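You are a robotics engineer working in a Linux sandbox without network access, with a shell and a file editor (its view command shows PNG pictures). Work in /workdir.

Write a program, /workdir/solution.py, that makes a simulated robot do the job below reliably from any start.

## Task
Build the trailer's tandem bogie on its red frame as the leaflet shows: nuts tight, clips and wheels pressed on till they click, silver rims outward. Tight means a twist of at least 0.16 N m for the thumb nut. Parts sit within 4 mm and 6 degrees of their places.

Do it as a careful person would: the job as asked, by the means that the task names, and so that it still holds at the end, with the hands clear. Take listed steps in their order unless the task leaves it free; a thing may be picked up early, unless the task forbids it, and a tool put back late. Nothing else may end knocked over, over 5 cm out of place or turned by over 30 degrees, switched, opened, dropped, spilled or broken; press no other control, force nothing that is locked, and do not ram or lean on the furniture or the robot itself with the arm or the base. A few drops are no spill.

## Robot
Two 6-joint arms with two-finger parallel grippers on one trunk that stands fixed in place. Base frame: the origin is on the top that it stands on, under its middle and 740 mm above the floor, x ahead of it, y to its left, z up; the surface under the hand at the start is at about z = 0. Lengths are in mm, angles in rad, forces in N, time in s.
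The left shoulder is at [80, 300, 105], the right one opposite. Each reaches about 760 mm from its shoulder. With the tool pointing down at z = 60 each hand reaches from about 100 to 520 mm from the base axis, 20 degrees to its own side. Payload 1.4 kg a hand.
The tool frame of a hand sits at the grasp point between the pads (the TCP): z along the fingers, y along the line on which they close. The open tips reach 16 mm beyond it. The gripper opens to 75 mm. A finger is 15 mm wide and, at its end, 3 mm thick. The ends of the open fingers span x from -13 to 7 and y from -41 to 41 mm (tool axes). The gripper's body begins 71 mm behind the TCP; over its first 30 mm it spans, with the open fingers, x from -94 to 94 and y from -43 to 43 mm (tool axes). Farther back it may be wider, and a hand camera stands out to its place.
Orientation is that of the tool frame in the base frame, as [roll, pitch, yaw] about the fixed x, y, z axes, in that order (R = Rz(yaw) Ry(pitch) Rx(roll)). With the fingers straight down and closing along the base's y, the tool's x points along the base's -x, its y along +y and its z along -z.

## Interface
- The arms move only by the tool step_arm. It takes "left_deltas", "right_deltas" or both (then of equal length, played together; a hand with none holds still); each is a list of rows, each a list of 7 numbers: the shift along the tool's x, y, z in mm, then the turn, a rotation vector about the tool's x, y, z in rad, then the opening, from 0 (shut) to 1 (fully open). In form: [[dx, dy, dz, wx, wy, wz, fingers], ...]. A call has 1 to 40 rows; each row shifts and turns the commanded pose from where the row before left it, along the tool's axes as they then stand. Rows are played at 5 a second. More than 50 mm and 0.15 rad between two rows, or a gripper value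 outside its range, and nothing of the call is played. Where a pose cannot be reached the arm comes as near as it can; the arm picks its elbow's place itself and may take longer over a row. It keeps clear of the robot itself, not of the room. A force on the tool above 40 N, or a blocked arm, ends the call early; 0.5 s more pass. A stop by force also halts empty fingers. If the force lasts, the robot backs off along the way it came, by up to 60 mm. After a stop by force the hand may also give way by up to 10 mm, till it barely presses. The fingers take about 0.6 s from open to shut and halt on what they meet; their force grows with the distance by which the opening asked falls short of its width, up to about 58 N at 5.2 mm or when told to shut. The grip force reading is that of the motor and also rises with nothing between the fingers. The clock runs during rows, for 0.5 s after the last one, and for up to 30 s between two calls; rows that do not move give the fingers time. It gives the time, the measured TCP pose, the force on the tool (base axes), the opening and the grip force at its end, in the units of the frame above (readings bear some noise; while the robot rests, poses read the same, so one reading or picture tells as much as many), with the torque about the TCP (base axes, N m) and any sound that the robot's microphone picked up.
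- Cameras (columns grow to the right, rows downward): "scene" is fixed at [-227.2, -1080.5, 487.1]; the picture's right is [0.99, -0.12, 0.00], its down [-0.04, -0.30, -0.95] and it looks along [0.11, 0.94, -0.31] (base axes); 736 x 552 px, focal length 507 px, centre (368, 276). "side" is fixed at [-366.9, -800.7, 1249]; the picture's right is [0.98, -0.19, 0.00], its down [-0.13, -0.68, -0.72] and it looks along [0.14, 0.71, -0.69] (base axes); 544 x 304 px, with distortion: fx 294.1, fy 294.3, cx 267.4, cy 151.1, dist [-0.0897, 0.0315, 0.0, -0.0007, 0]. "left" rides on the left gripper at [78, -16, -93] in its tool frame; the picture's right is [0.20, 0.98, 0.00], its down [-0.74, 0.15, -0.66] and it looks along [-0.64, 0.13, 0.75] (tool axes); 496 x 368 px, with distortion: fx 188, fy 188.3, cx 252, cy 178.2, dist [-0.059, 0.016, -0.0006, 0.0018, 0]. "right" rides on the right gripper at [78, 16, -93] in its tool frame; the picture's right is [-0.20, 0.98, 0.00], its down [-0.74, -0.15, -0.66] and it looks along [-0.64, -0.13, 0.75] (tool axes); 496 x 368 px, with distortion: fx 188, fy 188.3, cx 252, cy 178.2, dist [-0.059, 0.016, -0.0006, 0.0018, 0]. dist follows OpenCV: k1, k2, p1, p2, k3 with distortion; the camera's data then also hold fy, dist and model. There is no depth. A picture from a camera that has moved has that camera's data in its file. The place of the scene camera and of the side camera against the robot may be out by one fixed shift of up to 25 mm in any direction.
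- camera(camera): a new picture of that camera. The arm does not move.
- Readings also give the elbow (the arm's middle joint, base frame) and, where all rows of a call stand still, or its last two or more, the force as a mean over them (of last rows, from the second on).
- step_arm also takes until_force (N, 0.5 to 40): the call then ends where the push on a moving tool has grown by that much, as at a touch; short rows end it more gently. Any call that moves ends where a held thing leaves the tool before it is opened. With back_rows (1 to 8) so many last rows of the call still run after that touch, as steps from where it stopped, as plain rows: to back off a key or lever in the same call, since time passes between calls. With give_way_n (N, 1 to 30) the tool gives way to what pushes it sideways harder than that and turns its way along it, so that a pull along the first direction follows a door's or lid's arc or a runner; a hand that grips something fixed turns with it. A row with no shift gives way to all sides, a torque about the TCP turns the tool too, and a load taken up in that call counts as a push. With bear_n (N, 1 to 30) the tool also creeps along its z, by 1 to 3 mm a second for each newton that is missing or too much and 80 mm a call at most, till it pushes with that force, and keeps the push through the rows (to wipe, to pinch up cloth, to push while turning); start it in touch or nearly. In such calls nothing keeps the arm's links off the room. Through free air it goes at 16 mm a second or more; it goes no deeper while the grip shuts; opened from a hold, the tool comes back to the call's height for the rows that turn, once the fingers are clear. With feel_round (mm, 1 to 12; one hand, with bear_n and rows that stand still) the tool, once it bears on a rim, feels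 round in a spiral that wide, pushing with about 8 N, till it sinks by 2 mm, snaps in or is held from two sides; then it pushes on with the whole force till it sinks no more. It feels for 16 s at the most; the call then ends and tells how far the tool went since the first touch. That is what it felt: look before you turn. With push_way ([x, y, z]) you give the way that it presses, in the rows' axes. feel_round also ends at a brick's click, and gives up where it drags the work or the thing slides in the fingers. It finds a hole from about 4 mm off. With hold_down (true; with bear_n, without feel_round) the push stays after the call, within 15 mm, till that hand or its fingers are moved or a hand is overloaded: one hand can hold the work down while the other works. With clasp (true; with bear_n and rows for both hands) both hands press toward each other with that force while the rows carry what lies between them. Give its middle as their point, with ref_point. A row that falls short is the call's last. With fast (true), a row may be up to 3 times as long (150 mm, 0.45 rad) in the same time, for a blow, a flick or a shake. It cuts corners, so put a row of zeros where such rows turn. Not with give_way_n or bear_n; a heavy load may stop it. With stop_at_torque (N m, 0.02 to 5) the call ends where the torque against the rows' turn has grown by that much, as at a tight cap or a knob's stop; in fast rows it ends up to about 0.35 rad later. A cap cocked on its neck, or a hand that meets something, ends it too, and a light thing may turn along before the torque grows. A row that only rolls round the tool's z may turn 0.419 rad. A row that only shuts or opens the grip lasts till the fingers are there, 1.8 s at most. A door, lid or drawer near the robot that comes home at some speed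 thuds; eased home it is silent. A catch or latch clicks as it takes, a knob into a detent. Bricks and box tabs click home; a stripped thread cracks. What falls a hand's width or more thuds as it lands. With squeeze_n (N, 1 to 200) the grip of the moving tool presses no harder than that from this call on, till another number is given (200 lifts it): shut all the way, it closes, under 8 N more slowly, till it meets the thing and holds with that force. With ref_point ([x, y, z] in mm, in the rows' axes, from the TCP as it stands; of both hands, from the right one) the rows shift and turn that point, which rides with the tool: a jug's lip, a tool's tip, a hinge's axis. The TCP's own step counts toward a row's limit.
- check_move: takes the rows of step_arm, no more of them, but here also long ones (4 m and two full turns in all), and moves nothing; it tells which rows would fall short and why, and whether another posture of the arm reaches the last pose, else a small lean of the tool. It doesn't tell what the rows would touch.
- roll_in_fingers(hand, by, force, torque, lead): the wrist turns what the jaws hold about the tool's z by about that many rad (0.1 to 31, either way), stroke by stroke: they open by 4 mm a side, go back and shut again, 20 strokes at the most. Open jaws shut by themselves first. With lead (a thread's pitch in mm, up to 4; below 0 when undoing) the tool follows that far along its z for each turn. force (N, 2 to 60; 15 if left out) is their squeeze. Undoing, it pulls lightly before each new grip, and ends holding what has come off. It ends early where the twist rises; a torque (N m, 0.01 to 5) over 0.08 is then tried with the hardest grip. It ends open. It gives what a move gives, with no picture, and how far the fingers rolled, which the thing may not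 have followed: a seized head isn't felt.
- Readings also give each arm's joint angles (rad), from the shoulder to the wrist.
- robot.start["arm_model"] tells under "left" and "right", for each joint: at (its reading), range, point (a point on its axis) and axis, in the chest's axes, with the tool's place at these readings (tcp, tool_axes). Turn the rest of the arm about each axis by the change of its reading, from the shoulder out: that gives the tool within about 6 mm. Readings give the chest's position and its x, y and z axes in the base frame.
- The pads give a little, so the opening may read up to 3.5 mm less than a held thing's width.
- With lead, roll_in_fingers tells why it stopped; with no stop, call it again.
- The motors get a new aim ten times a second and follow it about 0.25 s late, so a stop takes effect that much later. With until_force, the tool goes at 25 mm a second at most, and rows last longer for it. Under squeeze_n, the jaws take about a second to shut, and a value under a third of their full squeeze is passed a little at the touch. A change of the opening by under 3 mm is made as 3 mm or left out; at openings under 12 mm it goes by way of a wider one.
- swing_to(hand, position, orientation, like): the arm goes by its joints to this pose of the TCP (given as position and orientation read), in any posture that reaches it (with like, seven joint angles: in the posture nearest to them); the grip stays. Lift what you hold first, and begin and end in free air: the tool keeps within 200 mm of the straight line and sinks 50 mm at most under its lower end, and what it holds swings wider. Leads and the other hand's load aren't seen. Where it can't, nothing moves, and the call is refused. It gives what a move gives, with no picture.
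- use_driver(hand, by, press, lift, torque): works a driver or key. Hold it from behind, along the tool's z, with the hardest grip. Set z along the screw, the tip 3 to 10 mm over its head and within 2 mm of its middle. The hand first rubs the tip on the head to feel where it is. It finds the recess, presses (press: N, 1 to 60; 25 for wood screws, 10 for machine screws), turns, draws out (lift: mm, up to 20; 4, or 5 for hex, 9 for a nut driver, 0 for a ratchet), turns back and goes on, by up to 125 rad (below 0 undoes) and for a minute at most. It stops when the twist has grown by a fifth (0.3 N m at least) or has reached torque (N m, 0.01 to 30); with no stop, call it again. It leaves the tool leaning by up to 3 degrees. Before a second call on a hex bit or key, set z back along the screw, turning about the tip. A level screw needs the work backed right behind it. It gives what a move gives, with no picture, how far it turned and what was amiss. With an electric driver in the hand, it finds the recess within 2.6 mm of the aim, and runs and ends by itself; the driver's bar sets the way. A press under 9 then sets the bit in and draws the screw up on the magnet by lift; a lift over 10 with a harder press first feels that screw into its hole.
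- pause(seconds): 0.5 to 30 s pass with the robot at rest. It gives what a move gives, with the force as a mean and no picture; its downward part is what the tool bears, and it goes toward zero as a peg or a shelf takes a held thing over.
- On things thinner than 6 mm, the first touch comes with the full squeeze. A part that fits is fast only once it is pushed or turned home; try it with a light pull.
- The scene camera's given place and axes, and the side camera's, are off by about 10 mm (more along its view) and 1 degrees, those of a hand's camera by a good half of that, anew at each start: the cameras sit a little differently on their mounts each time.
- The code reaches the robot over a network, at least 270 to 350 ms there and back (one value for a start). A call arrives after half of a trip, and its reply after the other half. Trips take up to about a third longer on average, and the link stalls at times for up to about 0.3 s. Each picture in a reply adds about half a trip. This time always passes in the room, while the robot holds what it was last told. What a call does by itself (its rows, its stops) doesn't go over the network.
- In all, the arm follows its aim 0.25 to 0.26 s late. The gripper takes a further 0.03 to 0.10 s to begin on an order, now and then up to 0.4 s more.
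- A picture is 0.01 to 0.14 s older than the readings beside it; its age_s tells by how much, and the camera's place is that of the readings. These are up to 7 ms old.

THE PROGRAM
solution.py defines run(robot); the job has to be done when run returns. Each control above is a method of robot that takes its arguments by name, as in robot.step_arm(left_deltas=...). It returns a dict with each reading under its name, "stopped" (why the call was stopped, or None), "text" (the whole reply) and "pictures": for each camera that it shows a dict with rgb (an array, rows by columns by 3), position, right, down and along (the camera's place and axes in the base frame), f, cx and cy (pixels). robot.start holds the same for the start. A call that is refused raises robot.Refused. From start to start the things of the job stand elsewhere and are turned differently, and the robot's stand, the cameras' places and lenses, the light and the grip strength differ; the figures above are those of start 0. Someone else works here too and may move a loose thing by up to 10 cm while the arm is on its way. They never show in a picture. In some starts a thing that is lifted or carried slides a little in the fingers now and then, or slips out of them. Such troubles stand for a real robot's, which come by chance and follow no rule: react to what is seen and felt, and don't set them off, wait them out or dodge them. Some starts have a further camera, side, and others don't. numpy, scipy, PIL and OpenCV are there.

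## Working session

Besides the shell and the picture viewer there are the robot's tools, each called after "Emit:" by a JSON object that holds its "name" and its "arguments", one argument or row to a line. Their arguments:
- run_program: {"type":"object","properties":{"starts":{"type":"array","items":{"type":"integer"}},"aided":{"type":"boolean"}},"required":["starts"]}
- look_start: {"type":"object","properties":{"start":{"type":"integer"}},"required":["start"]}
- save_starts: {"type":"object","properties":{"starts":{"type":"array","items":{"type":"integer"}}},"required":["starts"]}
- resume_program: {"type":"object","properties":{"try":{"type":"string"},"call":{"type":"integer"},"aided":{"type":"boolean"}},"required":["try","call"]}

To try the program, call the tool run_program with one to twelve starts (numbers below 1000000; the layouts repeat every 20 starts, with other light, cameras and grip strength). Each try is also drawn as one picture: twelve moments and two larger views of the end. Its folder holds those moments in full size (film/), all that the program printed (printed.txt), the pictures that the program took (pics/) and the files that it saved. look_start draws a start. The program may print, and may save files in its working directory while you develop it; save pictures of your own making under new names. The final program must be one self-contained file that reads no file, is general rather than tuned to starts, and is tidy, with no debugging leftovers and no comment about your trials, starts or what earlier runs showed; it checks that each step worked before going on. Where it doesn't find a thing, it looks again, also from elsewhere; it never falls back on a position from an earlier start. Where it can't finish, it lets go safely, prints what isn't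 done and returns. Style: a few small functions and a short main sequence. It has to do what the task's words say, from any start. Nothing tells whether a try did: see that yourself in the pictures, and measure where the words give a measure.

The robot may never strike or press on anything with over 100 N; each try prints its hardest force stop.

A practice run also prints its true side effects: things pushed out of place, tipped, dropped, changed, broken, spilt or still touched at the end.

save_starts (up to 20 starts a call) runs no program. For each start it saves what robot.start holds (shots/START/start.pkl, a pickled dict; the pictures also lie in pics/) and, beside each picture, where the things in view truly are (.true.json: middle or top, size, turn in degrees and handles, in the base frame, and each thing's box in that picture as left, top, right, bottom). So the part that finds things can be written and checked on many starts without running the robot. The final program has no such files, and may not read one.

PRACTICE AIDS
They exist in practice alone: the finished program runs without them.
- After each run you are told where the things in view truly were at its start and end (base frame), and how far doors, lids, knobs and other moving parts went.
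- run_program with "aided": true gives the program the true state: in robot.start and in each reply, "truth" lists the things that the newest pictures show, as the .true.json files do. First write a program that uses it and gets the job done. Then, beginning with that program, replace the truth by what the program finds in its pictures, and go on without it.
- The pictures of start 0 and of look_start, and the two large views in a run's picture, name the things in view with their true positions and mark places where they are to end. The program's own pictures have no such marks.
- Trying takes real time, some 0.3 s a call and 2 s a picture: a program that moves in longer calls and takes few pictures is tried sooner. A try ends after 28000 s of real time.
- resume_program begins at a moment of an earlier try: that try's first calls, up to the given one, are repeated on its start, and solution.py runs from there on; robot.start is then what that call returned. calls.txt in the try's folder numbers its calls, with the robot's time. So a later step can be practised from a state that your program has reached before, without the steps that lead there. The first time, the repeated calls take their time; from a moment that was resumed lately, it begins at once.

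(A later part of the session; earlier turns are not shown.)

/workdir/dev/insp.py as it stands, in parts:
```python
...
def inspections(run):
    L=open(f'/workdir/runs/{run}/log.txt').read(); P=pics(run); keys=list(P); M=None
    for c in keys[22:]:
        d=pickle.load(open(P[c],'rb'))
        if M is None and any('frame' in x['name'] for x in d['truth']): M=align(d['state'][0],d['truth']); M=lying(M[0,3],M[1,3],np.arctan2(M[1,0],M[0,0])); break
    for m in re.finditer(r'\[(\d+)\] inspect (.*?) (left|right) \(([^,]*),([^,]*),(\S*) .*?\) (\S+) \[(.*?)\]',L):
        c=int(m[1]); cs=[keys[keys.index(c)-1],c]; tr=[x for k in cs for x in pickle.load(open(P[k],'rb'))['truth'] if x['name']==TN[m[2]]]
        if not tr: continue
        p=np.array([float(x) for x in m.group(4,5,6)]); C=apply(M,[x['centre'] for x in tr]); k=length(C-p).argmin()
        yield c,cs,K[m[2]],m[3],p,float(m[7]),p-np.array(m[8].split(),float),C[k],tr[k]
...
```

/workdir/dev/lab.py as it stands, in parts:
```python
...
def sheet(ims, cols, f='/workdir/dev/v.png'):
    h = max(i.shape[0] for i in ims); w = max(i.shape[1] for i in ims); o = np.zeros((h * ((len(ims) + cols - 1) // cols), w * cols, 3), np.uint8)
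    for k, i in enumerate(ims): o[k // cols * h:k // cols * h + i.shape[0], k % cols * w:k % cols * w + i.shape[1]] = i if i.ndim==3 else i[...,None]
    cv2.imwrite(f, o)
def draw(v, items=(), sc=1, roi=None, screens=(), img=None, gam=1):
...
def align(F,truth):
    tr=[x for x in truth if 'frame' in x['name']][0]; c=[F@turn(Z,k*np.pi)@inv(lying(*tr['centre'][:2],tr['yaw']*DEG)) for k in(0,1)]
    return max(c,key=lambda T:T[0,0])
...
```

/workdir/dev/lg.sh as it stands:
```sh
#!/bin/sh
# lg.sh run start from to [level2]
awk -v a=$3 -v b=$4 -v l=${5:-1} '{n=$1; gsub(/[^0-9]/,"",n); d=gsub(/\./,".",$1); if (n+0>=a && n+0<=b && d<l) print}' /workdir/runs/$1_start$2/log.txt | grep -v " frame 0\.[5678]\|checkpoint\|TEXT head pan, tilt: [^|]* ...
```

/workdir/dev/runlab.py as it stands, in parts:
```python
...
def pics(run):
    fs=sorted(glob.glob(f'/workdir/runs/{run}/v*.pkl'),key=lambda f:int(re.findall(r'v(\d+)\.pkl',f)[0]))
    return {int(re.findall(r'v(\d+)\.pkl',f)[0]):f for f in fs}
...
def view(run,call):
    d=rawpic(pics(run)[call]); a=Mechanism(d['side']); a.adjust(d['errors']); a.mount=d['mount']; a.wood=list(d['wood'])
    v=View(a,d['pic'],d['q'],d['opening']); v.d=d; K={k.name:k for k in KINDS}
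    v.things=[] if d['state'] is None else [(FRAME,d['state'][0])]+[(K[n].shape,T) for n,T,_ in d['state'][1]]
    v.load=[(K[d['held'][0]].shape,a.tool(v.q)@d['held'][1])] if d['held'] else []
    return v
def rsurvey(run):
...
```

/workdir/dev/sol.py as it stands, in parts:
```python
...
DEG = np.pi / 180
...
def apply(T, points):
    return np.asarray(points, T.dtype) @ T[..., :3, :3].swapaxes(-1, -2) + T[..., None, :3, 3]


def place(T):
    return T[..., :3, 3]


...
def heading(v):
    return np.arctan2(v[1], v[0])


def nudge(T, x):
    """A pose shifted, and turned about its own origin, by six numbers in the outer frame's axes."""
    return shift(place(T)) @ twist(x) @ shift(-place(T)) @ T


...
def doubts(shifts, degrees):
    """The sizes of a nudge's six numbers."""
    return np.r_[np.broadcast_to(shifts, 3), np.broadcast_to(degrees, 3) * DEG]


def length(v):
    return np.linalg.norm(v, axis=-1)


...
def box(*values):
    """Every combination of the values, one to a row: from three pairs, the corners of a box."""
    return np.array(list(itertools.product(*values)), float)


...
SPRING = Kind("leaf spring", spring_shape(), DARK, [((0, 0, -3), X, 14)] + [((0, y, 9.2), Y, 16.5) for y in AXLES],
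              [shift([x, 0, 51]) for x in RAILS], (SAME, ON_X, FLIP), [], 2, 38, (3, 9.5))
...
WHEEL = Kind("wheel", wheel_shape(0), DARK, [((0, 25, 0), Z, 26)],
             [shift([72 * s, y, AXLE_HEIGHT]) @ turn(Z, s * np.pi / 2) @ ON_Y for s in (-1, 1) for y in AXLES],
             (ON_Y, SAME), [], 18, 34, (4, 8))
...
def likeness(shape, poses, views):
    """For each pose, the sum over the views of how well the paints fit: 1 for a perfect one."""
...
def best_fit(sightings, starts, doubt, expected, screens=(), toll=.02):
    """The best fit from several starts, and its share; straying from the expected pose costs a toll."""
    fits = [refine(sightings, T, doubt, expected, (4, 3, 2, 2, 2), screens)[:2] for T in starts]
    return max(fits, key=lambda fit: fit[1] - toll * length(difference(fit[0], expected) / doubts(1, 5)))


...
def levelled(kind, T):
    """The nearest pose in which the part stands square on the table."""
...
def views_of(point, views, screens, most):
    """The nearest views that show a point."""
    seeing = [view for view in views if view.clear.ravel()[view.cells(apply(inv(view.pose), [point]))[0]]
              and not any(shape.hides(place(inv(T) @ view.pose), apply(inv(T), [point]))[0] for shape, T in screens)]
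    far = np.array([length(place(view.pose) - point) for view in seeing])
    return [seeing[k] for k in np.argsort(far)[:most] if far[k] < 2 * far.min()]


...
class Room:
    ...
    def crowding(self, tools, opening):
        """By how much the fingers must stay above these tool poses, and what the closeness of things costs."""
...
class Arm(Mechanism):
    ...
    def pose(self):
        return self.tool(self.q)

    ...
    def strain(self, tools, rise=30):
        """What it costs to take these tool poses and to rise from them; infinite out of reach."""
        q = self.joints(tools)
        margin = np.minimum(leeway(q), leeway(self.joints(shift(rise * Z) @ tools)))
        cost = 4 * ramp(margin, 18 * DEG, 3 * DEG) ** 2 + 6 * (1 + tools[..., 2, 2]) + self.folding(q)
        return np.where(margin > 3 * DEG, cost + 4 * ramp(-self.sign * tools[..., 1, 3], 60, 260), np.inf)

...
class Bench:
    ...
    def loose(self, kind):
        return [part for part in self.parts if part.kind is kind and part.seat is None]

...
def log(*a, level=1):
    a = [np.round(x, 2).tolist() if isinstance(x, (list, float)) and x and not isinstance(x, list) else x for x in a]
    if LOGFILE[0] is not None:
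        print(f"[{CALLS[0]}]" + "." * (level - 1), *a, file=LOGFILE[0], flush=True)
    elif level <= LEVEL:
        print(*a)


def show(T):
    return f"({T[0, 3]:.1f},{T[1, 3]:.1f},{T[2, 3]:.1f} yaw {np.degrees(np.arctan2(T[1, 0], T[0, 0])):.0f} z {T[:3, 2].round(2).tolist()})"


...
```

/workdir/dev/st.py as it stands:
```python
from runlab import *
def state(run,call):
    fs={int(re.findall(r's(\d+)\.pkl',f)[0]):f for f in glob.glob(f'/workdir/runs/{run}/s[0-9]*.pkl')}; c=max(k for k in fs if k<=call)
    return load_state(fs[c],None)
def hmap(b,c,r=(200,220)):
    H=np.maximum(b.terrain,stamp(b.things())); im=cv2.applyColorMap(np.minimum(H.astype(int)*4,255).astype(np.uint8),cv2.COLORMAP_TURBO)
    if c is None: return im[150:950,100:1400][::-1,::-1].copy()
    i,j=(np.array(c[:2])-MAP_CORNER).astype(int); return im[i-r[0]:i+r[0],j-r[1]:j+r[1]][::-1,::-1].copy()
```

```bash
cd /workdir/dev; python build.py final; cat build.py exp.py; cat ../src/d_calibration.py; W=200 ./lg.sh 034 17 1000 1200 2
```

```text
import glob,sys,re
parts=[open(f).read().strip('\n') for f in sorted(glob.glob('/workdir/src/*.py'))]
txt='\n\n\n'.join(parts)+'\n'
clean=''.join(l for l in txt.splitlines(True) if not l.rstrip().endswith('#D'))
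dbg=open('/workdir/dev/debug.py').read()
open('/workdir/dev/sol.py','w').write(txt+dbg)
if 'final' in sys.argv: open('/workdir/solution.py','w').write(clean)
if 'dev' in sys.argv: open('/workdir/solution.py','w').write(txt+dbg)
# python exp.py e6.py : solution.py = sol.py + experiment
import sys,subprocess
subprocess.run(['python','build.py'],cwd='/workdir/dev')
open('/workdir/solution.py','w').write(open('/workdir/dev/sol.py').read()+'\n\n'+open(sys.argv[1]).read())
# ---------------------------------------------------------------- calibration

class Mechanism:
    """Where an arm and its camera truly are, for the joint angles that its readings mean."""

    def __init__(self, side):
        self.side, self.sign = side, 1 if side == "left" else -1
        self.shoulder = shift([60, 300 * self.sign, 105])
        self.mount = shift([78, -16 * self.sign, -93]) @ turn(Z, (90 - 11.7 * self.sign) * DEG) @ turn(X, -41.08 * DEG)
        self.pan, self.wood = None, [np.array([4.8, .14, .25])]
        self.adjust(np.zeros(12))

    def adjust(self, errors):
        """Takes the errors of the six joints' zeros and of the shoulder's pose."""
        self.errors, self.base = errors, self.shoulder @ twist(errors[6:])

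    def tool(self, q):
        return self.base @ forward(q + self.errors[:6])

    def joints(self, T):
        return inverse(inv(self.base) @ T) - self.errors[:6]

    def read_joints(self, reply):
        """The joint angles as the motors read them, and less the play of the first joint and the sag of the wrist."""
        T = shift(reply[self.side + "_position"])
        T[:3, :3] = Rotation.from_euler("xyz", reply[self.side + "_orientation"]).as_matrix()
        q = inverse(inv(self.shoulder) @ T)
        self.pan = q[0] if self.pan is None else np.clip(self.pan, q[0] - .11 * DEG, q[0] + .11 * DEG)
        pitch = q[1:4].sum()
        sag = np.array([0, 0, .65 * np.sin(pitch), .3 * np.sin(q[4]) * np.cos(pitch), 0]) * DEG
        return q, np.r_[self.pan, q[1:] + sag]


def measure_fingers(arm, views):
    """The tool's pose as the camera sees it by the fingers, and what the pictures tell of it."""
    for view in views:
        view.pose, view.clear = np.eye(4), view.inside
        view.read_paints()
    sightings = [(hand_shape(view.opening), view) for view in views]
    starts = shift(box(*[np.arange(-10, 11, 5)] * 2, (-8, 0, 8))) @ inv(arm.mount)
    fits = [refine(sightings[:3], T, doubts(20, .1), reaches=(8, 8, 5, 3)) for T in starts]
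    T, _, H = refine(sightings, max(fits, key=lambda fit: fit[1])[0], doubts(20, 1), reaches=(4, 3, 2, 2, 2))
    return T, H


def whitener(H, floor):
    """Scales a pose's error by how well a fit with these normal equations, or at best the floor, knows it."""
    spread = np.linalg.inv(H + np.eye(6) * 1e-6) * 1.5 + np.diag(np.square(floor))
    return np.linalg.inv(np.linalg.cholesky(spread))


def solve_arms(arms, fingers, fits, frame):
    """Adjusts the arms and their cameras until the fits of the frame agree; returns the frame's pose."""
    nominal = [Mechanism(arm.side).mount for arm in arms]
    limits = np.tile(np.r_[np.full(6, 2.5 * DEG), doubts(6, .8), doubts(6, .6)], len(arms))
    groups = [[(view.q, inv(view.pose) @ T, T, whitener(H, doubts(.3, .1)), view.pose)
               for view, T, H in fits if view.arm is arm] for arm in arms]

    def residuals(x):
        pose = nudge(frame, [x[0], x[1], 0, 0, 0, x[2]])
        out = [x[3:] / limits]
        for arm, own, mount, (tips, H), group in zip(arms, x[3:].reshape(-1, 18), nominal, fingers, groups):
            arm.adjust(own[:12])
            arm.mount = mount @ twist(own[12:])
            out.append(whitener(H * .05, doubts(.1, .05)) @ difference(inv(arm.mount), tips))
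            if group:
                q, _, T, W, camera = map(np.array, zip(*group))
                miss = (W @ difference(camera @ inv(arm.tool(q) @ arm.mount) @ pose, T)[..., None])[..., 0]
                out.append((miss / (1 + (miss ** 2).sum(1, keepdims=True) / 15) ** .35).ravel())
        return np.concatenate(out)

    start = np.concatenate([np.zeros(3)] + [np.r_[a.errors, untwist(inv(m) @ a.mount)] for a, m in zip(arms, nominal)])
    x = least_squares(residuals, start, x_scale=np.r_[5, 5, .02, limits], max_nfev=25).x
    residuals(x)
    return nudge(frame, [x[0], x[1], 0, 0, 0, x[2]])


def find_frame(views):
    """The frame's rough pose on the table."""
    x, y, yaw = box(np.arange(130, 540, 15), np.arange(-240, 200, 15), np.arange(0, 180, 12) * DEG).T
    poses = lying(x, y, yaw)
    best = np.argsort(-likeness(FRAME, poses, views[::2]))[:3]
    found = np.array([climb(FRAME, T, views, doubts((10, 10, 0), (0, 0, 6)), 4, 64) for T in poses[best]])
    return found[likeness(FRAME, found, views).argmax()]


def calibrate(arms, views):
    """Calibrates both arms from their views of their own fingers and of the frame; returns the frame's pose."""
    fingers = [measure_fingers(arm, [view for view in views if view.arm is arm]) for arm in arms]
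    for arm, (tips, _) in zip(arms, fingers):
        arm.mount = inv(tips)
    for view in views:
        view.develop()
    frame = find_frame(views)
    for spread in (doubts(20, 4), doubts(6, 1), None):
        fits = []
        for view in views:
            T = frame if spread is None else climb(FRAME, frame, [view], spread, 9)
            T, share, H = refine([(FRAME, view)], T, doubts(10, 3), reaches=(5, 4, 3, 2, 2))
            if share > .4 and likeness(FRAME, T[None], [view])[0] > .15:
                fits.append((view, T, H))
        frame = solve_arms(arms, fingers, fits, frame)
        for view in views:
            view.develop()
    return frame
[1002]. settle 5 [0.2 0.5 -5.9] [-0.8 1. -0.3]
[1010] press 22 [-1.4 -1.2 0.9] [-3.1, -3.3, 10.8]
[1011] TEXT heard: snap
[1011] pressed [-2.2 -1.3 0.8] snap
[1013] SEATED clip 1 0.78 [0.2 0.2 -0.2] [-0.4 -0.2 0.4]
[1013] choose wheel [[21.8, 4.9, 1.6, 1.2], [5.0, 4.6, 1.6, 1.2], [0.3, 0.2, 2.1, 0.9], [0.5, 0.2, 60.0, 9.4]] stops 0
[1014]. route 2 0.0
[1016]. route 0 0.0
[1018] inspect wheel right (229.2,-206.0,44.7 yaw -24 z [-0.37, -0.82, 0.44]) 0.47 [-3.3 -14.4 -4. ]
[1018] shine 0.0 3.87 (229.2,-206.0,44.7 yaw -24 z [-0.37, -0.82, 0.44])
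[1018] choose wheel [[21.8, 4.9, 1.6, 1.2], [5.0, 4.6, 1.6, 1.2], [8.0, 7.7, 8.5, 8.5], [60.0, 60.0, 60.0, 60.0]] stops 0
[1019] route 13 48.0
[1021] route 17 43.0
[1023]. route 0 0.0
[1025] inspect wheel left (324.9,161.6,42.9 yaw 9 z [0.15, -0.98, -0.1]) 0.62 [1.6 2.3 -3.5]
[1025] shine 0.0 2.83 (324.9,161.6,42.9 yaw 9 z [-0.15, 0.98, 0.1])
[1025] choose wheel [[22.1, 4.6, 1.3, 0.9], [14.1, 5.1, 1.8, 1.2], [8.3, 8.0, 8.8, 8.8], [60.0, 60.0, 60.0, 60.0]] stops 0
[1026]. route 0 0.0
[1029]. settle 2 [-1. 0.2 -1.4] [0.4 0.1 -0.3]
[1030] hover wheel 0.44 [-0.9 -0.5 0.3] [-0.5 -0.1 -0.2] (313.9,156.3,77.9 yaw -173 z [0.32, 0.14, -0.94])
[1037]. settle 1 [-0.1 -0.2 0.5] [-0. -0.2 -0.1]
[1038] gripped -1.1 25.8 [0.1 0. 0.6]
[1039]. route 1 0.0
[1044]. settle 4 [1. -0.6 0.8] [-0.2 -0.1 -0.1]
[1045] load 0.7 [1.3 -0.4 -4.3] [2.7 -0.7 0.5] 25.8
[1049]. settle 4 [0.5 0. -1.1] [-0. -0.1 -0.1]
[1050] load 0.68 [-0.9 -0.1 -1.3] [-0.1 -1.3 0.3] 25.8
[1052]. settle 2 [0.4 0.2 0.2] [0. -0. 0.2]
[1063] led in wheel 3 0 -0.1 [-1.4 -0.1 -0.5] [-0.7, 3.4, -2.7] (325.0,24.2,87.9 yaw -177 z [0.31, 0.05, -0.95])
[1065] cheapest left 26.9 (344.5,9.8,69.1 yaw -178 z [0.26, 0.01, -0.97])
[1066]. route 0 0.0
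[1074]. settle 5 [-2.4 -1.5 0.2] [0.1 0.2 -0.2]
[1081] TEXT heard: snap
[1081] pinched 25 55.5 snap
[1084] SEATED wheel 3 0.71 [0.5 -0.4 -0.4] [1.6 0.1 0.9]
[1084] choose wheel [[22.1, 4.7, 1.6], [8.3, 8.0, 10.0], [60.0, 60.0, 60.0]] stops 0
[1084]. route 1 0.0
[1087]. route 0 0.0
[1089] inspect wheel left (318.2,221.8,44.1 yaw 13 z [0.23, -0.97, 0.0]) 0.61 [-1.9 5.2 -2.4]
[1089] shine 0.42 0.8 (318.2,221.8,44.1 yaw 13 z [-0.23, 0.97, -0.0])
[1089] choose wheel [[60.0, 4.7, 1.6], [8.3, 8.0, 10.0], [60.0, 60.0, 60.0]] stops 0
[1090]. route 4 0.0
[1092]. settle 1 [0.4 0.5 -0.6] [0.1 -0. 0.1]
[1093] hover wheel 0.53 [-0. -0.3 0.4] [-0.2 -0. -0.2] (306.8,219.1,79.2 yaw -167 z [0.33, 0.08, -0.94])
[1100]. settle 1 [1.1 -0.1 -0.2] [0.1 -0.3 0. ]
[1101] gripped -0.1 25.8 [1.1 0. -0.5]
[1102]. route 0 0.0
[1108]. settle 5 [0. 0.3 -0. ] [0. -0.1 0. ]
[1109] load 0.59 [-0.4 0.3 -3.6] [1.6 0.1 -0.3] 25.8
[1115]. settle 5 [0.8 -0.1 -0.5] [-0. -0.1 0.1]
[1126] led in wheel 2 0 0.6 [-0. 0.6 -0.1] [0.9, 1.6, -1.6] (427.9,26.6,89.3 yaw -178 z [0.35, 0.05, -0.94])
[1128] cheapest left 30.2 (450.0,13.3,70.6 yaw -178 z [0.34, 0.01, -0.94])
[1129]. route 5 13.0
[1137]. settle 5 [2.3 -1.9 1.9] [-0.6 -0.6 -0.3]
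[1144] TEXT heard: snap
[1144] pinched 25 55.1 snap
[1147] frame 0.29 [-5.5 5.7 -0.7] [-0.2 -0.3 0. ]
[1147]. route 16 5.0
[1150]. route 4 0.0
[1152]. route 4 0.0
[1154] sought [np.float64(0.7), np.float64(0.34), np.float64(0.69), np.float64(0.66)] [-0.2 0.2 0.5] [0.2 0.1 -0.1]
[1154] TROUBLE the frame may have moved
[1156] SEATED wheel 2 0.5 [-0.1 -0.1 -0.4] [0.5 0. 0.3]
[1156] choose wheel [[8.3, 8.0], [60.0, 60.0]] stops 0
[1156] route 31 51.0
[1158] route 3 18.0
[1163]. settle 4 [-0.1 0.4 -0.3] [-0.3 0.6 -0.1]
[1164] hover wheel 0.31 [0.4 -0. -0.1] [-0.1 0. 0.4] (231.0,-189.6,76.9 yaw 170 z [0.3, -0.55, -0.78])
[1172]. settle 2 [-1.4 0.6 -1.3] [0.2 0.6 0.2]
[1173] gripped -0.6 26.2 [-2.2 0. 0.2]
[1174] route 0 34.0
[1175] TEXT heard: pop
[1181]. settle 5 [-0.8 -3.1 -2.1] [-1. 0.6 0. ]
[1182] load 0.54 [1. 0.8 -6.7] [-2.7 1.6 0.9] 25.8
[1182] frame 0.49 [-0.6 2.1 0.4] [0.4 0.1 0.3]
[1188]. settle 5 [1.6 1.1 -0.9] [-0.1 -0. 0.1]
[1189] load 0.64 [-0.6 0.1 0.5] [-0.4 0.1 -0.1] 25.8
[1195]. settle 5 [0.2 -1.4 -4.1] [-0.8 0.6 -0. ]
```

```bash
cd /workdir/dev; cat runlab.py lab.py sites.py plan.py seatoff.py; cat e6.py
```

```text
from lab import *
import os,re
def pics(run):
    fs=sorted(glob.glob(f'/workdir/runs/{run}/v*.pkl'),key=lambda f:int(re.findall(r'v(\d+)\.pkl',f)[0]))
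    return {int(re.findall(r'v(\d+)\.pkl',f)[0]):f for f in fs}
def rawpic(f):
    d=pickle.load(open(f,'rb')); d['pic']['rgb']=cv2.imdecode(d['pic']['rgb'],1); return d
def view(run,call):
    d=rawpic(pics(run)[call]); a=Mechanism(d['side']); a.adjust(d['errors']); a.mount=d['mount']; a.wood=list(d['wood'])
    v=View(a,d['pic'],d['q'],d['opening']); v.d=d; K={k.name:k for k in KINDS}
    v.things=[] if d['state'] is None else [(FRAME,d['state'][0])]+[(K[n].shape,T) for n,T,_ in d['state'][1]]
    v.load=[(K[d['held'][0]].shape,a.tool(v.q)@d['held'][1])] if d['held'] else []
    return v
def rsurvey(run):
    D=[rawpic(f) for f in list(pics(run).values())[:2*len(SURVEY)]]; arms={s:Mechanism(s) for s in('left','right')}; A=list(arms.values())
    V=[View(arms[d['side']],d['pic'],d['q'],d['opening']) for d in D]; f=f'/workdir/runs/{run}/cal.pkl'
    if not os.path.exists(f):
        F=calibrate(A,V); pickle.dump(([(a.errors,a.mount) for a in A],F),open(f,'wb'))
    cal,F=pickle.load(open(f,'rb'))
    for a,(e,m) in zip(A,cal): a.adjust(e); a.mount=m
    for v in V: v.develop()
    truth=[]
    for d in D:
        for t in d['truth'] or []:
            if not any(t['name']==u['name'] and length(np.array(t['centre'])-u['centre'])<3 for u in truth): truth.append(t)
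    return A,V,F,truth
if __name__=='__main__':
    run=[r for r in sorted(os.listdir('/workdir/runs')) if r.startswith(sys.argv[1])][0]; ims=[]; P=pics(run)
    for a in sys.argv[2:]:
        c=min(P,key=lambda k:abs(k-int(a.split(':')[0]))); v=view(run,c)
        im=draw(v,[] if ':n' in a else v.things+v.load,sc=2 if ':z' in a else 1,roi=(272,204,272,190) if ':z' in a else None,gam=.7)
        cv2.putText(im,str(c),(5,15),0,.5,(0,255,255)); ims.append(im)
    sheet(ims,2 if len(ims)<5 else 3)
import sys,time,pickle,glob; sys.path.insert(0,'/workdir/dev')
from sol import *
import sol
np.set_printoptions(precision=2, suppress=True, linewidth=200)
def sheet(ims, cols, f='/workdir/dev/v.png'):
    h = max(i.shape[0] for i in ims); w = max(i.shape[1] for i in ims); o = np.zeros((h * ((len(ims) + cols - 1) // cols), w * cols, 3), np.uint8)
    for k, i in enumerate(ims): o[k // cols * h:k // cols * h + i.shape[0], k % cols * w:k % cols * w + i.shape[1]] = i if i.ndim==3 else i[...,None]
    cv2.imwrite(f, o)
def draw(v, items=(), sc=1, roi=None, screens=(), img=None, gam=1):
    im = v.rgb[:, :, ::-1] if img is None else img
    if gam!=1: im=(255*(im/255)**gam).astype(np.uint8)
    im = cv2.resize(im, None, fx=sc, fy=sc, interpolation=cv2.INTER_CUBIC); U=[]
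    for m, T in items:
        uv = outline(m, T, v, screens)[1]; U.append(v.pixels(place(inv(v.pose)@T)))
        for p in uv: cv2.circle(im, tuple(int(round(x)) for x in (p + .5) * sc - .5), 1 if sc>7 else 0, (0, 255, 0), -1)
    if roi is not None:
        c = U[0] if len(roi) == 2 else roi[2:]
        im = cv2.getRectSubPix(im, (int(roi[0] * sc), int(roi[1] * sc)), tuple(float(int(x * sc)) for x in c))
    return im[::-1, ::-1].copy()
def oldlog(path):
    L=pickle.load(open(path,'rb')); arms={s:Mechanism(s) for s in('left','right')}
    V=[View(arms[e[1]],e[3],arms[e[1]].read_joints(e[4])[1],e[4][e[1]+'_opening']) for e in L if e[0]=='pic']
    for v,e in zip(V,[e for e in L if e[0]=='pic']): v.tag=e[2]
    return arms,V,L[-1][1]
STARTS=[0,2,5,6,8,11,14,15,18]
def survey(s):
    import os
    arms,V,truth=oldlog(f'/workdir/runs/007_start{s}/log.pkl'); A=list(arms.values()); f=f'/workdir/dev/cal{s}.pkl'
    if not os.path.exists(f):
        F=calibrate(A,V); pickle.dump(([(a.errors,a.mount) for a in A],F),open(f,'wb'))
    cal,F=pickle.load(open(f,'rb'))
    for a,(e,m) in zip(A,cal): a.adjust(e); a.mount=m
    for v in V: v.develop()
    return A,V,F,truth
def painted(v):
    col=np.array([[0,0,255],[0,0,0],[255,128,0],[255,255,255],[0,255,255],[0,128,255]],float); im=np.full(v.rgb.shape,(60,110,60),float)
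    for k in (2,0,1,3,4,5):
        w=((v.maps[k]+100.)/200*v.clear)[...,None]; im=im*(1-w)+w*col[k]
    return im.astype(np.uint8)
def align(F,truth):
    tr=[x for x in truth if 'frame' in x['name']][0]; c=[F@turn(Z,k*np.pi)@inv(lying(*tr['centre'][:2],tr['yaw']*DEG)) for k in(0,1)]
    return max(c,key=lambda T:T[0,0])
TN={'leaf spring':'leaf spring','washer':'clamp washer','thumb nut':'thumb nut','axle':'axle','clip':'axle clip','wheel':'trailer wheel'}
def tilt(T): return round(np.degrees(np.arccos(np.clip(T[2,2],-1,1))))
from runlab import *
sol.LEVEL=0
def bench_of(A,V,F,f):
    b=Bench.__new__(Bench); b.arms=A
    for a in A: a.__class__=Arm; a.part=a.held=None; a.q=mirrored(a,PARK)
    if os.path.exists(f):
        b.__dict__.update(pickle.load(open(f,'rb'))); K={k.name:k for k in KINDS}; b.parts=[Part(K[n],T,q) for n,T,q in b.parts]; return b
    sol.calibrate=lambda *a:F; b.take_in(V); d={k:v for k,v in b.__dict__.items() if k!='arms'}; d['parts']=[(p.kind.name,p.pose,p.quality) for p in b.parts]; pickle.dump(d,open(f,'wb'))
    return b
ALL=['s%d'%s for s in STARTS]+['033_start%d'%s for s in (0,1,3,4,6,7,13,16)]
def get(n):
    A,V,F,truth=survey(int(n[1:])) if n[0]=='s' else rsurvey(n)
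    return bench_of(A,V,F,f'/workdir/dev/bench_{n}.pkl'),V,truth
if __name__=='__main__':
  for n in ALL[int(sys.argv[1])::2]:
    t0=time.time(); b,V,truth=get(n); M=align(b.frame,truth); out=[round(time.time()-t0)]
    for p in b.parts:
        C=apply(M,[x['centre'] for x in truth if x['name']==TN[p.kind.name]]); d=length(C-place(p.pose)).min()
        if d>12 or p.quality<.5: out.append(f'{p.kind.name} {place(p.pose).round()} q{p.quality:.2f} d{d:.0f}')
    print(n,len(b.parts),out,end=' '); sol.LEVEL=1; s=choose_site(b)
    if s is not None: choose_hold(b,s)
    sol.LEVEL=0
from sites import *
sol.LEVEL=int(sys.argv[2]) if len(sys.argv)>2 else 0
def tl(T): return round(np.degrees(np.arccos(min(1,-T[2,2]))))
if __name__=='__main__':
  for s in ([a for a in ALL if a!='033_start0' and a!='033_start6'][int(sys.argv[1][1])::2] if sys.argv[1][0]=='h' else [sys.argv[1]]):
    b,V,truth=get(s); print('START',s); t0=time.time(); site=choose_site(b)
    if site is not None: b.move_frame(site)
    for kind in KINDS:
        out=[]; t=time.time()
        for n in range(10):
            if not b.free_seats(kind): break
            try:
                part,arm,tool,w=choose_pick(b,kind); b.busy=arm; arm.part,arm.held,arm.grasp=part,inv(tool@shift(PAD)@turn(X,-w.slant)@shift(-PAD))@part.pose,w
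                seat,T=choose_drop(b,arm); arm.part=None; out.append(f'{arm.side[0]}{tl(tool)}>{tl(T)}'+('*' if seat is None else '')+('S' if w.slant else ''))
                if seat is None: part.pose=levelled(kind,T@arm.held)
                else:
                    part.seat=seat; b.move_frame(b.frame)
                    if kind is NUT: a,ts=choose_stroke(b,part); out[-1]+=f' {a.side[0]}{tl(ts[0])} {(len(ts)-1)*7.5:.0f}'
                    if kind is WHEEL: a,T=choose_pinch(b,part); out[-1]+=f' {a.side[0]}{tl(T)}'
                    if kind is CLIP: a,T=choose_press(b,part); out[-1]+=f' {a.side[0]}{tl(T)}'
            except Trouble as e:
                out.append(str(e)); arm.part=None
                for p,k in zip(b.loose(kind),b.free_seats(kind)): p.seat=k
                b.move_frame(b.frame); break
        print(f'  {kind.name[:2]}',','.join(out),end='')
    print()
from runlab import *
# true offsets of parts from their seats, at each picture
NAMES={'clip':CLIP,'spring':SPRING,'nut':NUT,'washer':WASHER,'axle':AXLE,'wheel':WHEEL}
def offs(run,a,b,word):
    P=pics(run); F=None; last=None
    for c in P:
        if c>b: break
        d=pickle.load(open(P[c],'rb')); tr=d['truth'] or []
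        for t in tr:
            if t['name']=='bogie frame': F=lying(t['centre'][0],t['centre'][1],t['yaw']*DEG)
        if c<a or F is None: continue
        out=[]
        for t in tr:
            if t['name'].endswith(word):
                p=apply(inv(F),[t['centre']])[0]; S=place(NAMES[word].seats); k=length(S-p).argmin()
                if length(S[k]-p)<45: out.append(f"{k}:{(p-S[k]).round(1).tolist()} t{t['tilt']}")
        out=sorted(out)
        if out!=last: print(c,d['side'],'held' if d['held'] else '',*out)
        last=out
if __name__=='__main__': offs(sys.argv[1],int(sys.argv[2]),int(sys.argv[3]),sys.argv[4])
def run(robot):
    LOGFILE[0]=open('log.txt','w'); raw=robot; robot=Counting(robot)
    arm=Arm(robot,'right'); last={}
    note=arm.note
    def keep(r): last['r']=r; note(r)
    arm.note=keep
    def st(tag):
        d=difference(forward(arm.aim),forward(arm.read))
        log(tag,place(arm.pose),'lead',(arm.aim-arm.read)/DEG,d[:3],d[3:]/DEG,arm.force)
    def wiggle(tag):
        T=forward(arm.aim); out=[]
        base=arm.aim.copy()
        for s in (1,-1):
            arm.command([base-s*3*DEG,base]); out.append(arm.aim-arm.read)
        log(tag,'offset',(out[0]+out[1])/2/DEG,'play',(out[0]-out[1])/2/DEG, difference(forward(base),forward(base-(out[0]+out[1])/2))[:3])
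    def resync():
        r=last['r']; t=r['t']
        r2=robot.swing_to(hand='right',position=r['right_position'],orientation=r['right_orientation'],like=r['right_joint angles'])
        log('swing',r2['t']-t,np.array(r2['right_position'])-r['right_position'],repr(r2['text'][:60]),r2['stopped'])
        arm.aim=arm.read; arm.note(r2)
    arm.grip(0); wiggle('start')
    log(repr(robot.check_move(right_deltas=[[0,0,0,0,0,0,0]])))
    log(repr(robot.check_move(right_deltas=[[900,0,0,0,0,0,0]])))
    T=arm.pose; resync(); wiggle('after swing')
    for k in range(2):
        T=shift([330,-270,60])@DOWN
        arm.follow([arm.solved(T)]); arm.settle(T)
        left=arm.creep(shift(-50*Z)@T,-Z,5); st('touch')
        for force in (37,45,55):
            try: arm.press(-force*Z,TIP); st('pressed')
            except Trouble as e: st(str(e)); break
        arm.follow([arm.solved(shift(60*Z)@T)]); st('up'); wiggle('after stop')
        resync(); st('sw'); wiggle('after swing')
    for T in shift([470,-20,128])@DOWN@turn(Y,-.3), shift([200,-100,100])@DOWN, shift([550,-330,100])@DOWN@turn(Y,.4):
        if leeway(arm.joints(T))>0:
            arm.follow([arm.solved(T)]); st('far'); log(arm.read/DEG); wiggle('far')
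    print(open('log.txt').read()[-100:])
```

```bash
cd /workdir/dev; python seatoff.py 034_start17 1000 1200 axle; python seatoff.py 034_start17 1000 1200 wheel; for s in 0 2 5 8 9 11 12 14 15 17; do echo S$s; grep -h "pair\|inspect wheel" ../runs/034_start$s/log.txt | sed 's/  */ /g' | cut -c1-120; done; grep -c "route [0-9]* [1-9]" ../runs/034_start*/log.txt
```

```text
1013 right  0:[0.5, 0.1, 0.0] t0 1:[1.4, -1.3, 0.0] t0
1068 left  0:[0.5, 0.1, 0.0] t0 1:[-1.7, -1.9, 0.0] t0
1084 left  0:[0.5, 0.1, 0.0] t0 1:[-1.6, -0.9, 0.0] t0
1109 left held 0:[-0.6, -0.8, 0.0] t0 1:[-1.6, -0.9, 0.0] t0
1131 left  0:[-2.6, -0.6, 0.0] t0 1:[-1.6, -0.9, 0.0] t0
1182 right held 0:[-2.6, -0.6, 0.0] t0 1:[-32.8, -0.7, 14.0] t53
1189 right held 0:[-2.6, -0.6, 0.0] t0 1:[-32.7, 0.3, 14.0] t54
1013 right 
1045 left held 3:[31.3, 2.1, 8.0] t91
1050 left held 3:[32.8, -2.1, 2.0] t89
1068 left  3:[0.7, -1.7, 0.0] t90
1084 left  3:[-2.3, -1.4, 0.0] t90
1109 left held 2:[31.1, 0.3, 5.0] t92 3:[-2.3, -1.4, 0.0] t90
1131 left  2:[-0.1, -0.4, 0.0] t90 3:[-2.3, -1.4, 0.0] t90
1147 left  2:[-2.2, -1.2, 0.0] t90 3:[-2.3, -1.4, 0.0] t90
1182 right held 1:[-32.4, -3.2, 6.0] t93 2:[-2.2, -1.2, 0.0] t90
1189 right held 1:[-34.0, 1.0, 0.0] t90 2:[-2.2, -1.2, 0.0] t90
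S0
[47] pair (235.6,297.5,48.0 yaw -6 z [-0.1, -1.0, 0.01]) 0.62
[47] pair (249.6,-142.8,48.9 yaw -13 z [-0.23, -0.97, 0.0]) 0.59
[857] inspect wheel left (240.1,325.6,44.8 yaw 176 z [0.08, 1.0, 0.0]) 0.59 [ 1.7 -0.5 -2.9]
[913] inspect wheel left (232.1,268.9,49.2 yaw 174 z [0.1, 0.99, -0.0]) 0.69 [-0.7 -0. 0.9]
[968] inspect wheel right (257.6,-115.6,49.5 yaw -14 z [-0.25, -0.97, 0.0]) 0.61 [ 1.4 -0.8 0.6]
[1026] inspect wheel right (243.2,-172.6,49.7 yaw -14 z [-0.24, -0.97, 0.0]) 0.71 [ 0.1 -1.9 0.8]
S2
[47] pair (226.5,-318.9,47.3 yaw 157 z [0.4, 0.92, 0.0]) 0.55
[47] pair (184.6,117.3,45.0 yaw -154 z [-0.43, 0.9, -0.0]) 0.52
S5
[47] pair (302.8,261.7,47.4 yaw -4 z [-0.08, -1.0, -0.0]) 0.65
[47] pair (255.4,-169.0,49.3 yaw -30 z [-0.5, -0.87, -0.0]) 0.63
S8
[47] pair (316.1,197.5,47.1 yaw 1 z [0.01, -1.0, 0.0]) 0.63
[47] pair (230.6,-274.6,48.0 yaw 34 z [0.56, -0.83, -0.0]) 0.61
[927] inspect wheel left (317.1,224.6,46.9 yaw 179 z [0.03, 1.0, -0.0]) 0.5 [ 1.3 -1.5 -0.2]
[991] inspect wheel right (213.7,-252.4,50.9 yaw 33 z [0.55, -0.83, -0.0]) 0.64 [-0.8 -1.6 2.9]
[996] inspect wheel right (314.0,171.0,46.9 yaw -179 z [-0.01, 1.0, 0.0]) 0.59 [-2.4 2.2 -0.1]
[1157] inspect wheel right (246.9,-300.4,49.6 yaw 33 z [0.55, -0.84, 0.0]) 0.72 [ 0.2 -2.1 1.7]
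[1185] inspect wheel right (239.8,-132.7,43.1 yaw -40 z [-0.65, -0.76, 0.0]) 0.74 [ 2.3 -2. 0.1]
[1215] inspect wheel right (239.5,-128.0,43.9 yaw -19 z [-0.33, -0.94, 0.0]) 0.75 [0.9 3. 0.9]
[1243] inspect wheel right (246.1,-128.8,43.8 yaw -18 z [-0.31, -0.95, -0.0]) 0.77 [6.4 1.7 0.8]
[1271] inspect wheel right (237.9,-125.8,43.9 yaw -19 z [-0.32, -0.95, -0.0]) 0.75 [-1.6 4.8 0.9]
[1301] inspect wheel right (240.5,-129.7,43.9 yaw -20 z [-0.34, -0.94, -0.0]) 0.76 [3.6 0.9 0.9]
[1331] inspect wheel right (240.4,-128.4,43.5 yaw -19 z [-0.33, -0.94, -0.0]) 0.76 [2.1 2.8 0.5]
[1364] inspect wheel right (245.0,-128.5,43.4 yaw -179 z [-0.02, 1.0, 0.0]) 0.73 [5.5 2.2 0.4]
[1391] inspect wheel right (243.5,-132.9,43.3 yaw 141 z [0.63, 0.77, -0.0]) 0.76 [4.2 0.7 0.3]
[1423] inspect wheel right (238.1,-131.0,43.8 yaw -20 z [-0.34, -0.94, 0.0]) 0.76 [ 0.3 -0.4 0.8]
[1453] inspect wheel right (243.4,-131.5,43.5 yaw -40 z [-0.64, -0.77, 0.0]) 0.76 [ 4.4 -0. 0.5]
[1479] inspect wheel right (235.9,-127.7,43.8 yaw -20 z [-0.34, -0.94, -0.0]) 0.75 [-0.8 3.5 0.8]
[1511] inspect wheel right (242.9,-132.5,43.5 yaw 0 z [0.01, -1.0, -0.0]) 0.73 [ 4. -1.9 0.5]
[1544] inspect wheel right (234.7,-125.3,43.7 yaw -19 z [-0.32, -0.95, -0.0]) 0.74 [-2.4 4.2 0.7]
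[1575] inspect wheel right (242.3,-130.2,43.3 yaw 139 z [0.66, 0.75, -0.0]) 0.75 [ 4.1 -0.5 0.3]
[1604] inspect wheel right (239.7,-128.4,43.9 yaw -19 z [-0.33, -0.94, 0.0]) 0.76 [1.2 2.1 0.9]
[1636] inspect wheel right (242.4,-129.8,42.8 yaw 143 z [0.6, 0.8, -0.0]) 0.75 [ 4.5 1.4 -0.2]
[1671] inspect wheel right (240.7,-128.3,43.6 yaw 1 z [0.01, -1.0, -0.0]) 0.72 [2.6 1.6 0.6]
[1699] inspect wheel right (239.8,-128.0,43.7 yaw 161 z [0.32, 0.95, 0.0]) 0.76 [0.3 3.1 0.7]
[1730] inspect wheel right (242.3,-128.7,43.8 yaw -19 z [-0.33, -0.95, -0.0]) 0.76 [4.7 1.1 0.8]
[1759] inspect wheel right (241.2,-128.9,43.7 yaw 161 z [0.33, 0.94, 0.0]) 0.75 [2.3 2.2 0.7]
[1792] inspect wheel right (241.7,-131.6,43.4 yaw -39 z [-0.63, -0.78, -0.0]) 0.77 [ 4. -0.4 0.4]
[1821] inspect wheel right (239.6,-130.5,43.8 yaw -1 z [-0.01, -1.0, 0.0]) 0.69 [2.9 0.5 0.8]
[1852] inspect wheel right (238.7,-130.9,43.8 yaw -20 z [-0.35, -0.94, 0.0]) 0.76 [2.4 0.9 0.8]
[1884] inspect wheel right (238.8,-130.8,43.5 yaw -20 z [-0.34, -0.94, -0.0]) 0.76 [1.7 1.2 0.5]
[1919] inspect wheel right (237.1,-131.0,43.7 yaw 0 z [0.0, -1.0, 0.0]) 0.74 [-0.7 -1.8 0.7]
[1949] inspect wheel right (237.5,-129.9,43.6 yaw -19 z [-0.32, -0.95, -0.0]) 0.77 [-0.1 2.6 0.6]
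[1982] inspect wheel right (235.8,-130.8,43.4 yaw -40 z [-0.64, -0.76, 0.0]) 0.77 [ 0.3 -0.3 0.4]
S9
[47] pair (274.9,167.6,48.7 yaw -16 z [-0.28, -0.96, 0.0]) 0.62
[47] pair (294.7,-321.7,47.5 yaw -179 z [-0.02, 1.0, -0.0]) 0.6
S11
[47] pair (252.1,177.0,46.2 yaw -180 z [-0.0, 1.0, -0.08]) 0.5
[47] pair (211.1,-190.0,46.7 yaw 163 z [0.3, 0.96, -0.0]) 0.49
S12
[47] pair (202.3,160.3,47.3 yaw -15 z [-0.25, -0.97, -0.0]) 0.58
[47] pair (229.8,-298.7,46.9 yaw 32 z [0.53, -0.85, 0.0]) 0.58
[959] inspect wheel right (246.8,-322.1,40.2 yaw 35 z [0.58, -0.82, -0.0]) 0.62 [ 1.9 1. -6.8]
[1040] inspect wheel left (195.6,137.2,48.4 yaw -11 z [-0.19, -0.98, -0.0]) 0.64 [0.6 4.6 1.1]
[1101] inspect wheel left (208.2,192.0,49.1 yaw 167 z [0.23, 0.97, -0.0]) 0.73 [-1.4 4. 1.8]
[1178] inspect wheel right (217.0,-276.5,46.6 yaw -149 z [-0.52, 0.86, 0.0]) 0.65 [ 2.3 -2.2 -0.3]
S14
[47] pair (352.6,-173.8,47.5 yaw -162 z [-0.31, 0.95, 0.0]) 0.65
[47] pair (234.1,289.4,46.5 yaw -22 z [-0.38, -0.92, -0.0]) 0.58
S15
[47] pair (290.5,-399.8,47.9 yaw -161 z [-0.33, 0.94, -0.0]) 0.58
[47] pair (224.8,90.0,46.2 yaw 24 z [0.41, -0.91, -0.0]) 0.53
S17
[47] pair (321.7,187.9,46.4 yaw 3 z [0.06, -1.0, -0.0]) 0.67
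[47] pair (224.8,-219.3,48.7 yaw -15 z [-0.27, -0.96, -0.0]) 0.6
[1018] inspect wheel right (229.2,-206.0,44.7 yaw -24 z [-0.37, -0.82, 0.44]) 0.47 [ -3.3 -14.4 -4. ]
[1025] inspect wheel left (324.9,161.6,42.9 yaw 9 z [0.15, -0.98, -0.1]) 0.62 [ 1.6 2.3 -3.5]
[1089] inspect wheel left (318.2,221.8,44.1 yaw 13 z [0.23, -0.97, 0.0]) 0.61 [-1.9 5.2 -2.4]
[1418] inspect wheel right (211.8,-93.9,43.0 yaw 121 z [0.85, 0.52, 0.0]) 0.61 [ 4.4 -1.2 -0. ]
../runs/034_start0/log.txt:10
../runs/034_start11/log.txt:45
../runs/034_start12/log.txt:22
../runs/034_start14/log.txt:19
../runs/034_start15/log.txt:20
../runs/034_start17/log.txt:44
../runs/034_start2/log.txt:6
../runs/034_start5/log.txt:2
../runs/034_start8/log.txt:40
../runs/034_start9/log.txt:0
```

```bash
cd /workdir/dev; cat > iw2.py <<'EOF'
from st import *
sol.LEVEL=0
def cases(kindname,runs):
    for run in runs:
        P=pics(run); ks=list(P)
        for l in open(f'/workdir/runs/{run}/log.txt'):
            m=re.match(rf'\[(\d+)\] inspect {kindname} \w+ \(([-\d.]+),([-\d.]+),([-\d.]+) .*\) ([\d.]+) \[(.*)\]',l)
            if m:
                c=int(m[1]); i=ks.index(c); yield run,c,[ks[i-1],c],np.array([float(m[k]) for k in(2,3,4)]),float(m[5]),np.array([float(x) for x in m[6].split()])
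def truth_of(run,c,F,name):
    P=pics(run); fr=None
    for k in P:
        if k>c: break
        d=pickle.load(open(P[k],'rb'))
        for t in d['truth'] or []:
            if t['name']=='bogie frame': fr=t
    M=align(F,[fr]); return [(apply(M,[t['centre']])[0],t,M) for t in d['truth'] if t['name']==name]
if __name__=='__main__':
  for run,c,calls,p,q,d in cases('wheel',[f'034_start{s}' for s in (0,8,12,17)]):
    if run=='034_start8' and c>1220: continue
    V=[view(run,k) for k in calls]; v=V[1]
    W=[T for n,T,_ in v.d['state'][1] if n=='wheel']; T0=min(W,key=lambda T:length(place(T)-(p-d)))
    screens=[(s,T) for s,T in v.things if T is not T0 and length(place(T)-p)<s.radius+90]
    tr=min(truth_of(run,c,v.d['state'][0],'trailer wheel'),key=lambda x:length(x[0]-p))
    E=levelled(WHEEL,T0); E[2,3]=50 if T0[2,3]>44.5 else 43
    t0=time.time()
    starts=nudge(E,box((-4,0,4),(-4,0,4))@np.eye(6)[:2])
    T,share=best_fit([(WHEEL.shape,v) for v in V],starts,doubts((5,5,.3),(.2,.2,4)),E,screens,.005)
    col=max(likeness(WHEEL.shape,T[None],V)[0]/2,0)
    print(run[-7:],c,'old',(p-tr[0]).round(1),q,'prior',(place(E)-tr[0]).round(1),'new',(place(T)-tr[0]).round(1),round(share,2),round(share**.6*col**.4,2),'yaw',round(heading(T[:,2])/DEG%180),round((tr[1]['yaw']+heading(tr[2][:,0])/DEG)%90),tr[1]['tilt'],round(time.time()-t0,1))
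EOF
OMP_NUM_THREADS=1 python iw2.py
```

```text
_start0 857 old [ 3.2  0.3 -3. ] 0.59 prior [1.5 0.8 2.2] new [4.7 1.  1.6] 0.55 0.49 yaw 85 85 90 0.6
_start0 913 old [0.5 0.3 1. ] 0.69 prior [1.2 0.4 1.8] new [0.5 0.3 1. ] 0.72 0.68 yaw 84 83 90 0.5
_start0 968 old [ 0.2 -0.4 -1.3] 0.61 prior [-1.2  0.4 -0.8] new [-0.1 -0.2 -1. ] 0.75 0.59 yaw 76 76 90 0.5
_start0 1026 old [ 0.4 -0.3 -1.5] 0.71 prior [ 0.3  1.5 -1.2] new [ 0.4  0.2 -1.4] 0.75 0.7 yaw 77 8 90 0.4
_start8 927 old [ 2.6 -2.  -3.1] 0.5 prior [ 1.3 -0.5  0. ] new [ 1.6  0.9 -0. ] 0.58 0.57 yaw 89 90 90 0.5
_start8 991 old [-1.4 -0.7  0.9] 0.64 prior [-0.6  0.9  0. ] new [-1.4 -0.4  0.9] 0.76 0.64 yaw 123 34 90 0.5
_start8 996 old [-0.3  2.8 -3.1] 0.59 prior [2.1 0.6 0. ] new [-1.2  0.9  0.2] 0.56 0.6 yaw 90 2 90 0.4
_start8 1157 old [ 0.7 -1.7 -0.4] 0.72 prior [0.6 0.4 0. ] new [ 0.6 -2.6  0.6] 0.74 0.73 yaw 123 51 90 0.4
_start8 1185 old [ 0.  -1.   0.1] 0.74 prior [-2.3  1.   0. ] new [-1.5 -0.1 -0.4] 0.67 0.68 yaw 49 50 90 0.4
_start8 1215 old [-0.2 -0.3  0.9] 0.75 prior [-1.1 -3.3  0. ] new [-0.2 -0.2  0.6] 0.79 0.74 yaw 71 71 90 0.4
start12 959 old [-0.2  1.5 -9.8] 0.62 prior [-2.1  0.5  0. ] new [-1.3 -2.6  0.2] 0.62 0.63 yaw 123 33 90 0.3
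start12 1040 old [ 1.   3.8 -1.6] 0.64 prior [ 0.5 -0.8  0. ] new [ 0.8  2.7 -0.3] 0.71 0.6 yaw 76 77 90 0.4
start12 1101 old [-0.4  1.6 -0.9] 0.73 prior [ 1.  -2.3  0. ] new [-0.3  1.8 -0.8] 0.73 0.72 yaw 77 77 90 0.4
start12 1178 old [ 1.5 -1.  -3.4] 0.65 prior [-0.8  1.1  0. ] new [-0.5 -1.9 -0.1] 0.59 0.62 yaw 123 66 90 0.3
start17 1018 old [ -2.6 -13.1  -5.3] 0.47 prior [0.7 1.2 0. ] new [ 0.4 -1.9 -0.2] 0.63 0.55 yaw 75 75 90 0.5
start17 1025 old [ 2.6  2.7 -7.1] 0.62 prior [1.  0.3 0. ] new [-2.1  0.8  0.1] 0.58 0.54 yaw 94 3 90 0.4
start17 1089 old [-3.4  3.1 -5.9] 0.61 prior [-1.6 -2.2  0. ] new [-5.2  1.4  0.2] 0.69 0.68 yaw 94 5 90 0.4
start17 1418 old [-0.7 -0.3 -0.6] 0.61 prior [-5.1  0.9 -0.6] new [-0.9  0.4 -0.6] 0.57 0.62 yaw 31 31 90 0.4
```

```bash
cd /workdir/dev; cat > t.py <<'EOF'
from st import *
b=state('034_start9',5000)
ims=[]
for p in b.loose(SPRING):
    print(show(p.pose),p.quality,p.seen_by)
    c=place(p.pose); im=hmap(b,c,(120,150)); ims.append(cv2.resize(im,None,fx=1.6,fy=1.6,interpolation=0))
    room=b.room(p)
    for arm in b.arms:
        tools=p.pose@SPRING.symmetries[:,None,None]@SPRING.grips
        k=SPRING.usable&(tools[...,2,2]<-.35)&(abs(tools[...,2,1])<.72)
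        T=tools[k]; W=np.broadcast_to(SPRING.widths[:,None],k.shape)[k]
        s=arm.strain(T); lift,cr=room.crowding(T,W)
        for t,a,l,c_,g in zip(T,s,lift,cr,np.argwhere(k)):
            if g[0]==0 and np.isfinite(a): print(arm.side,g,show(t),round(a,1),round(l,1),round(c_,1))
P=pics('034_start9'); print(list(P)[-6:])
for c in list(P)[:22]:
    v=view('034_start9',c); pt=place(b.loose(SPRING)[0].pose)
A,V,F,truth=rsurvey('034_start9')
vs=views_of(pt,V,[],2)
for v in vs: ims.append(draw(v,[(SPRING.shape,b.loose(SPRING)[0].pose)],sc=3,roi=(160,128),gam=.7))
print([ (t['name'],t['centre'],t['size'],t['yaw'],t.get('tilt')) for t in truth if length(np.array(t['centre'][:2])-pt[:2])<200])
sheet(ims,3)
EOF
OMP_NUM_THREADS=1 python t.py; W=170 ./lg.sh 034 9 0 400 | tail -22
```

```text
(545.0,119.3,7.6 yaw 178 z [0.98, -0.2, 0.0]) 0.7040098445665283 []
[46, 50, 52, 54, 66, 88]
[('leaf spring', [546.0, 118.0, 7.0], [14.0, 128.0, 22.0], 170.0, 90), ('clamp washer', [406.0, 183.0, 4.0], [18.0, 18.0, 8.0], 145.0, 0), ('axle clip', [468.0, 213.0, 17.0], [14.0, 24.0, 15.0], 47.0, 0), ('axle clip', [359.0, 54.0, 7.0], [14.0, 24.0, 15.0], 114.0, 0), ('axle clip', [408.0, 224.0, 7.0], [14.0, 24.0, 15.0], 154.0, 0), ('axle clip', [511.0, -17.0, 7.0], [14.0, 24.0, 15.0], -96.0, 0), ('peg board', [480.0, 145.0, 8.0], [150.0, 72.0, 16.0], -90.0, 0), ('thumb nut', [565.0, 229.0, 6.0], [25.0, 25.0, 11.0], -138.0, 0)]
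[93] TROUBLE no grip on the leaf spring
[94] choose leaf spring [[60.0]] stops 439
[94] slanted inf Grip(width=np.float64(19.0), mounts=False, slant=np.float64(-0.7853981633974483))
[94] TROUBLE no grip on the leaf spring
[95] choose leaf spring [[60.0]] stops 439
[95] slanted inf Grip(width=np.float64(19.0), mounts=False, slant=np.float64(-0.7853981633974483))
[95] TROUBLE no grip on the leaf spring
[96] choose leaf spring [[60.0]] stops 439
[96] slanted inf Grip(width=np.float64(19.0), mounts=False, slant=np.float64(-0.7853981633974483))
[96] TROUBLE no grip on the leaf spring
[97] choose leaf spring [[60.0]] stops 439
[97] slanted inf Grip(width=np.float64(19.0), mounts=False, slant=np.float64(-0.7853981633974483))
[97] TROUBLE no grip on the leaf spring
[98] choose leaf spring [[60.0]] stops 439
[98] slanted inf Grip(width=np.float64(19.0), mounts=False, slant=np.float64(-0.7853981633974483))
[98] TROUBLE no grip on the leaf spring
[99] choose leaf spring [[60.0]] stops 439
[99] slanted inf Grip(width=np.float64(19.0), mounts=False, slant=np.float64(-0.7853981633974483))
[99] TROUBLE no grip on the leaf spring
[100] choose leaf spring [[60.0]] stops 439
[100] slanted inf Grip(width=np.float64(19.0), mounts=False, slant=np.float64(-0.7853981633974483))
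[100] TROUBLE no grip on the leaf spring
```

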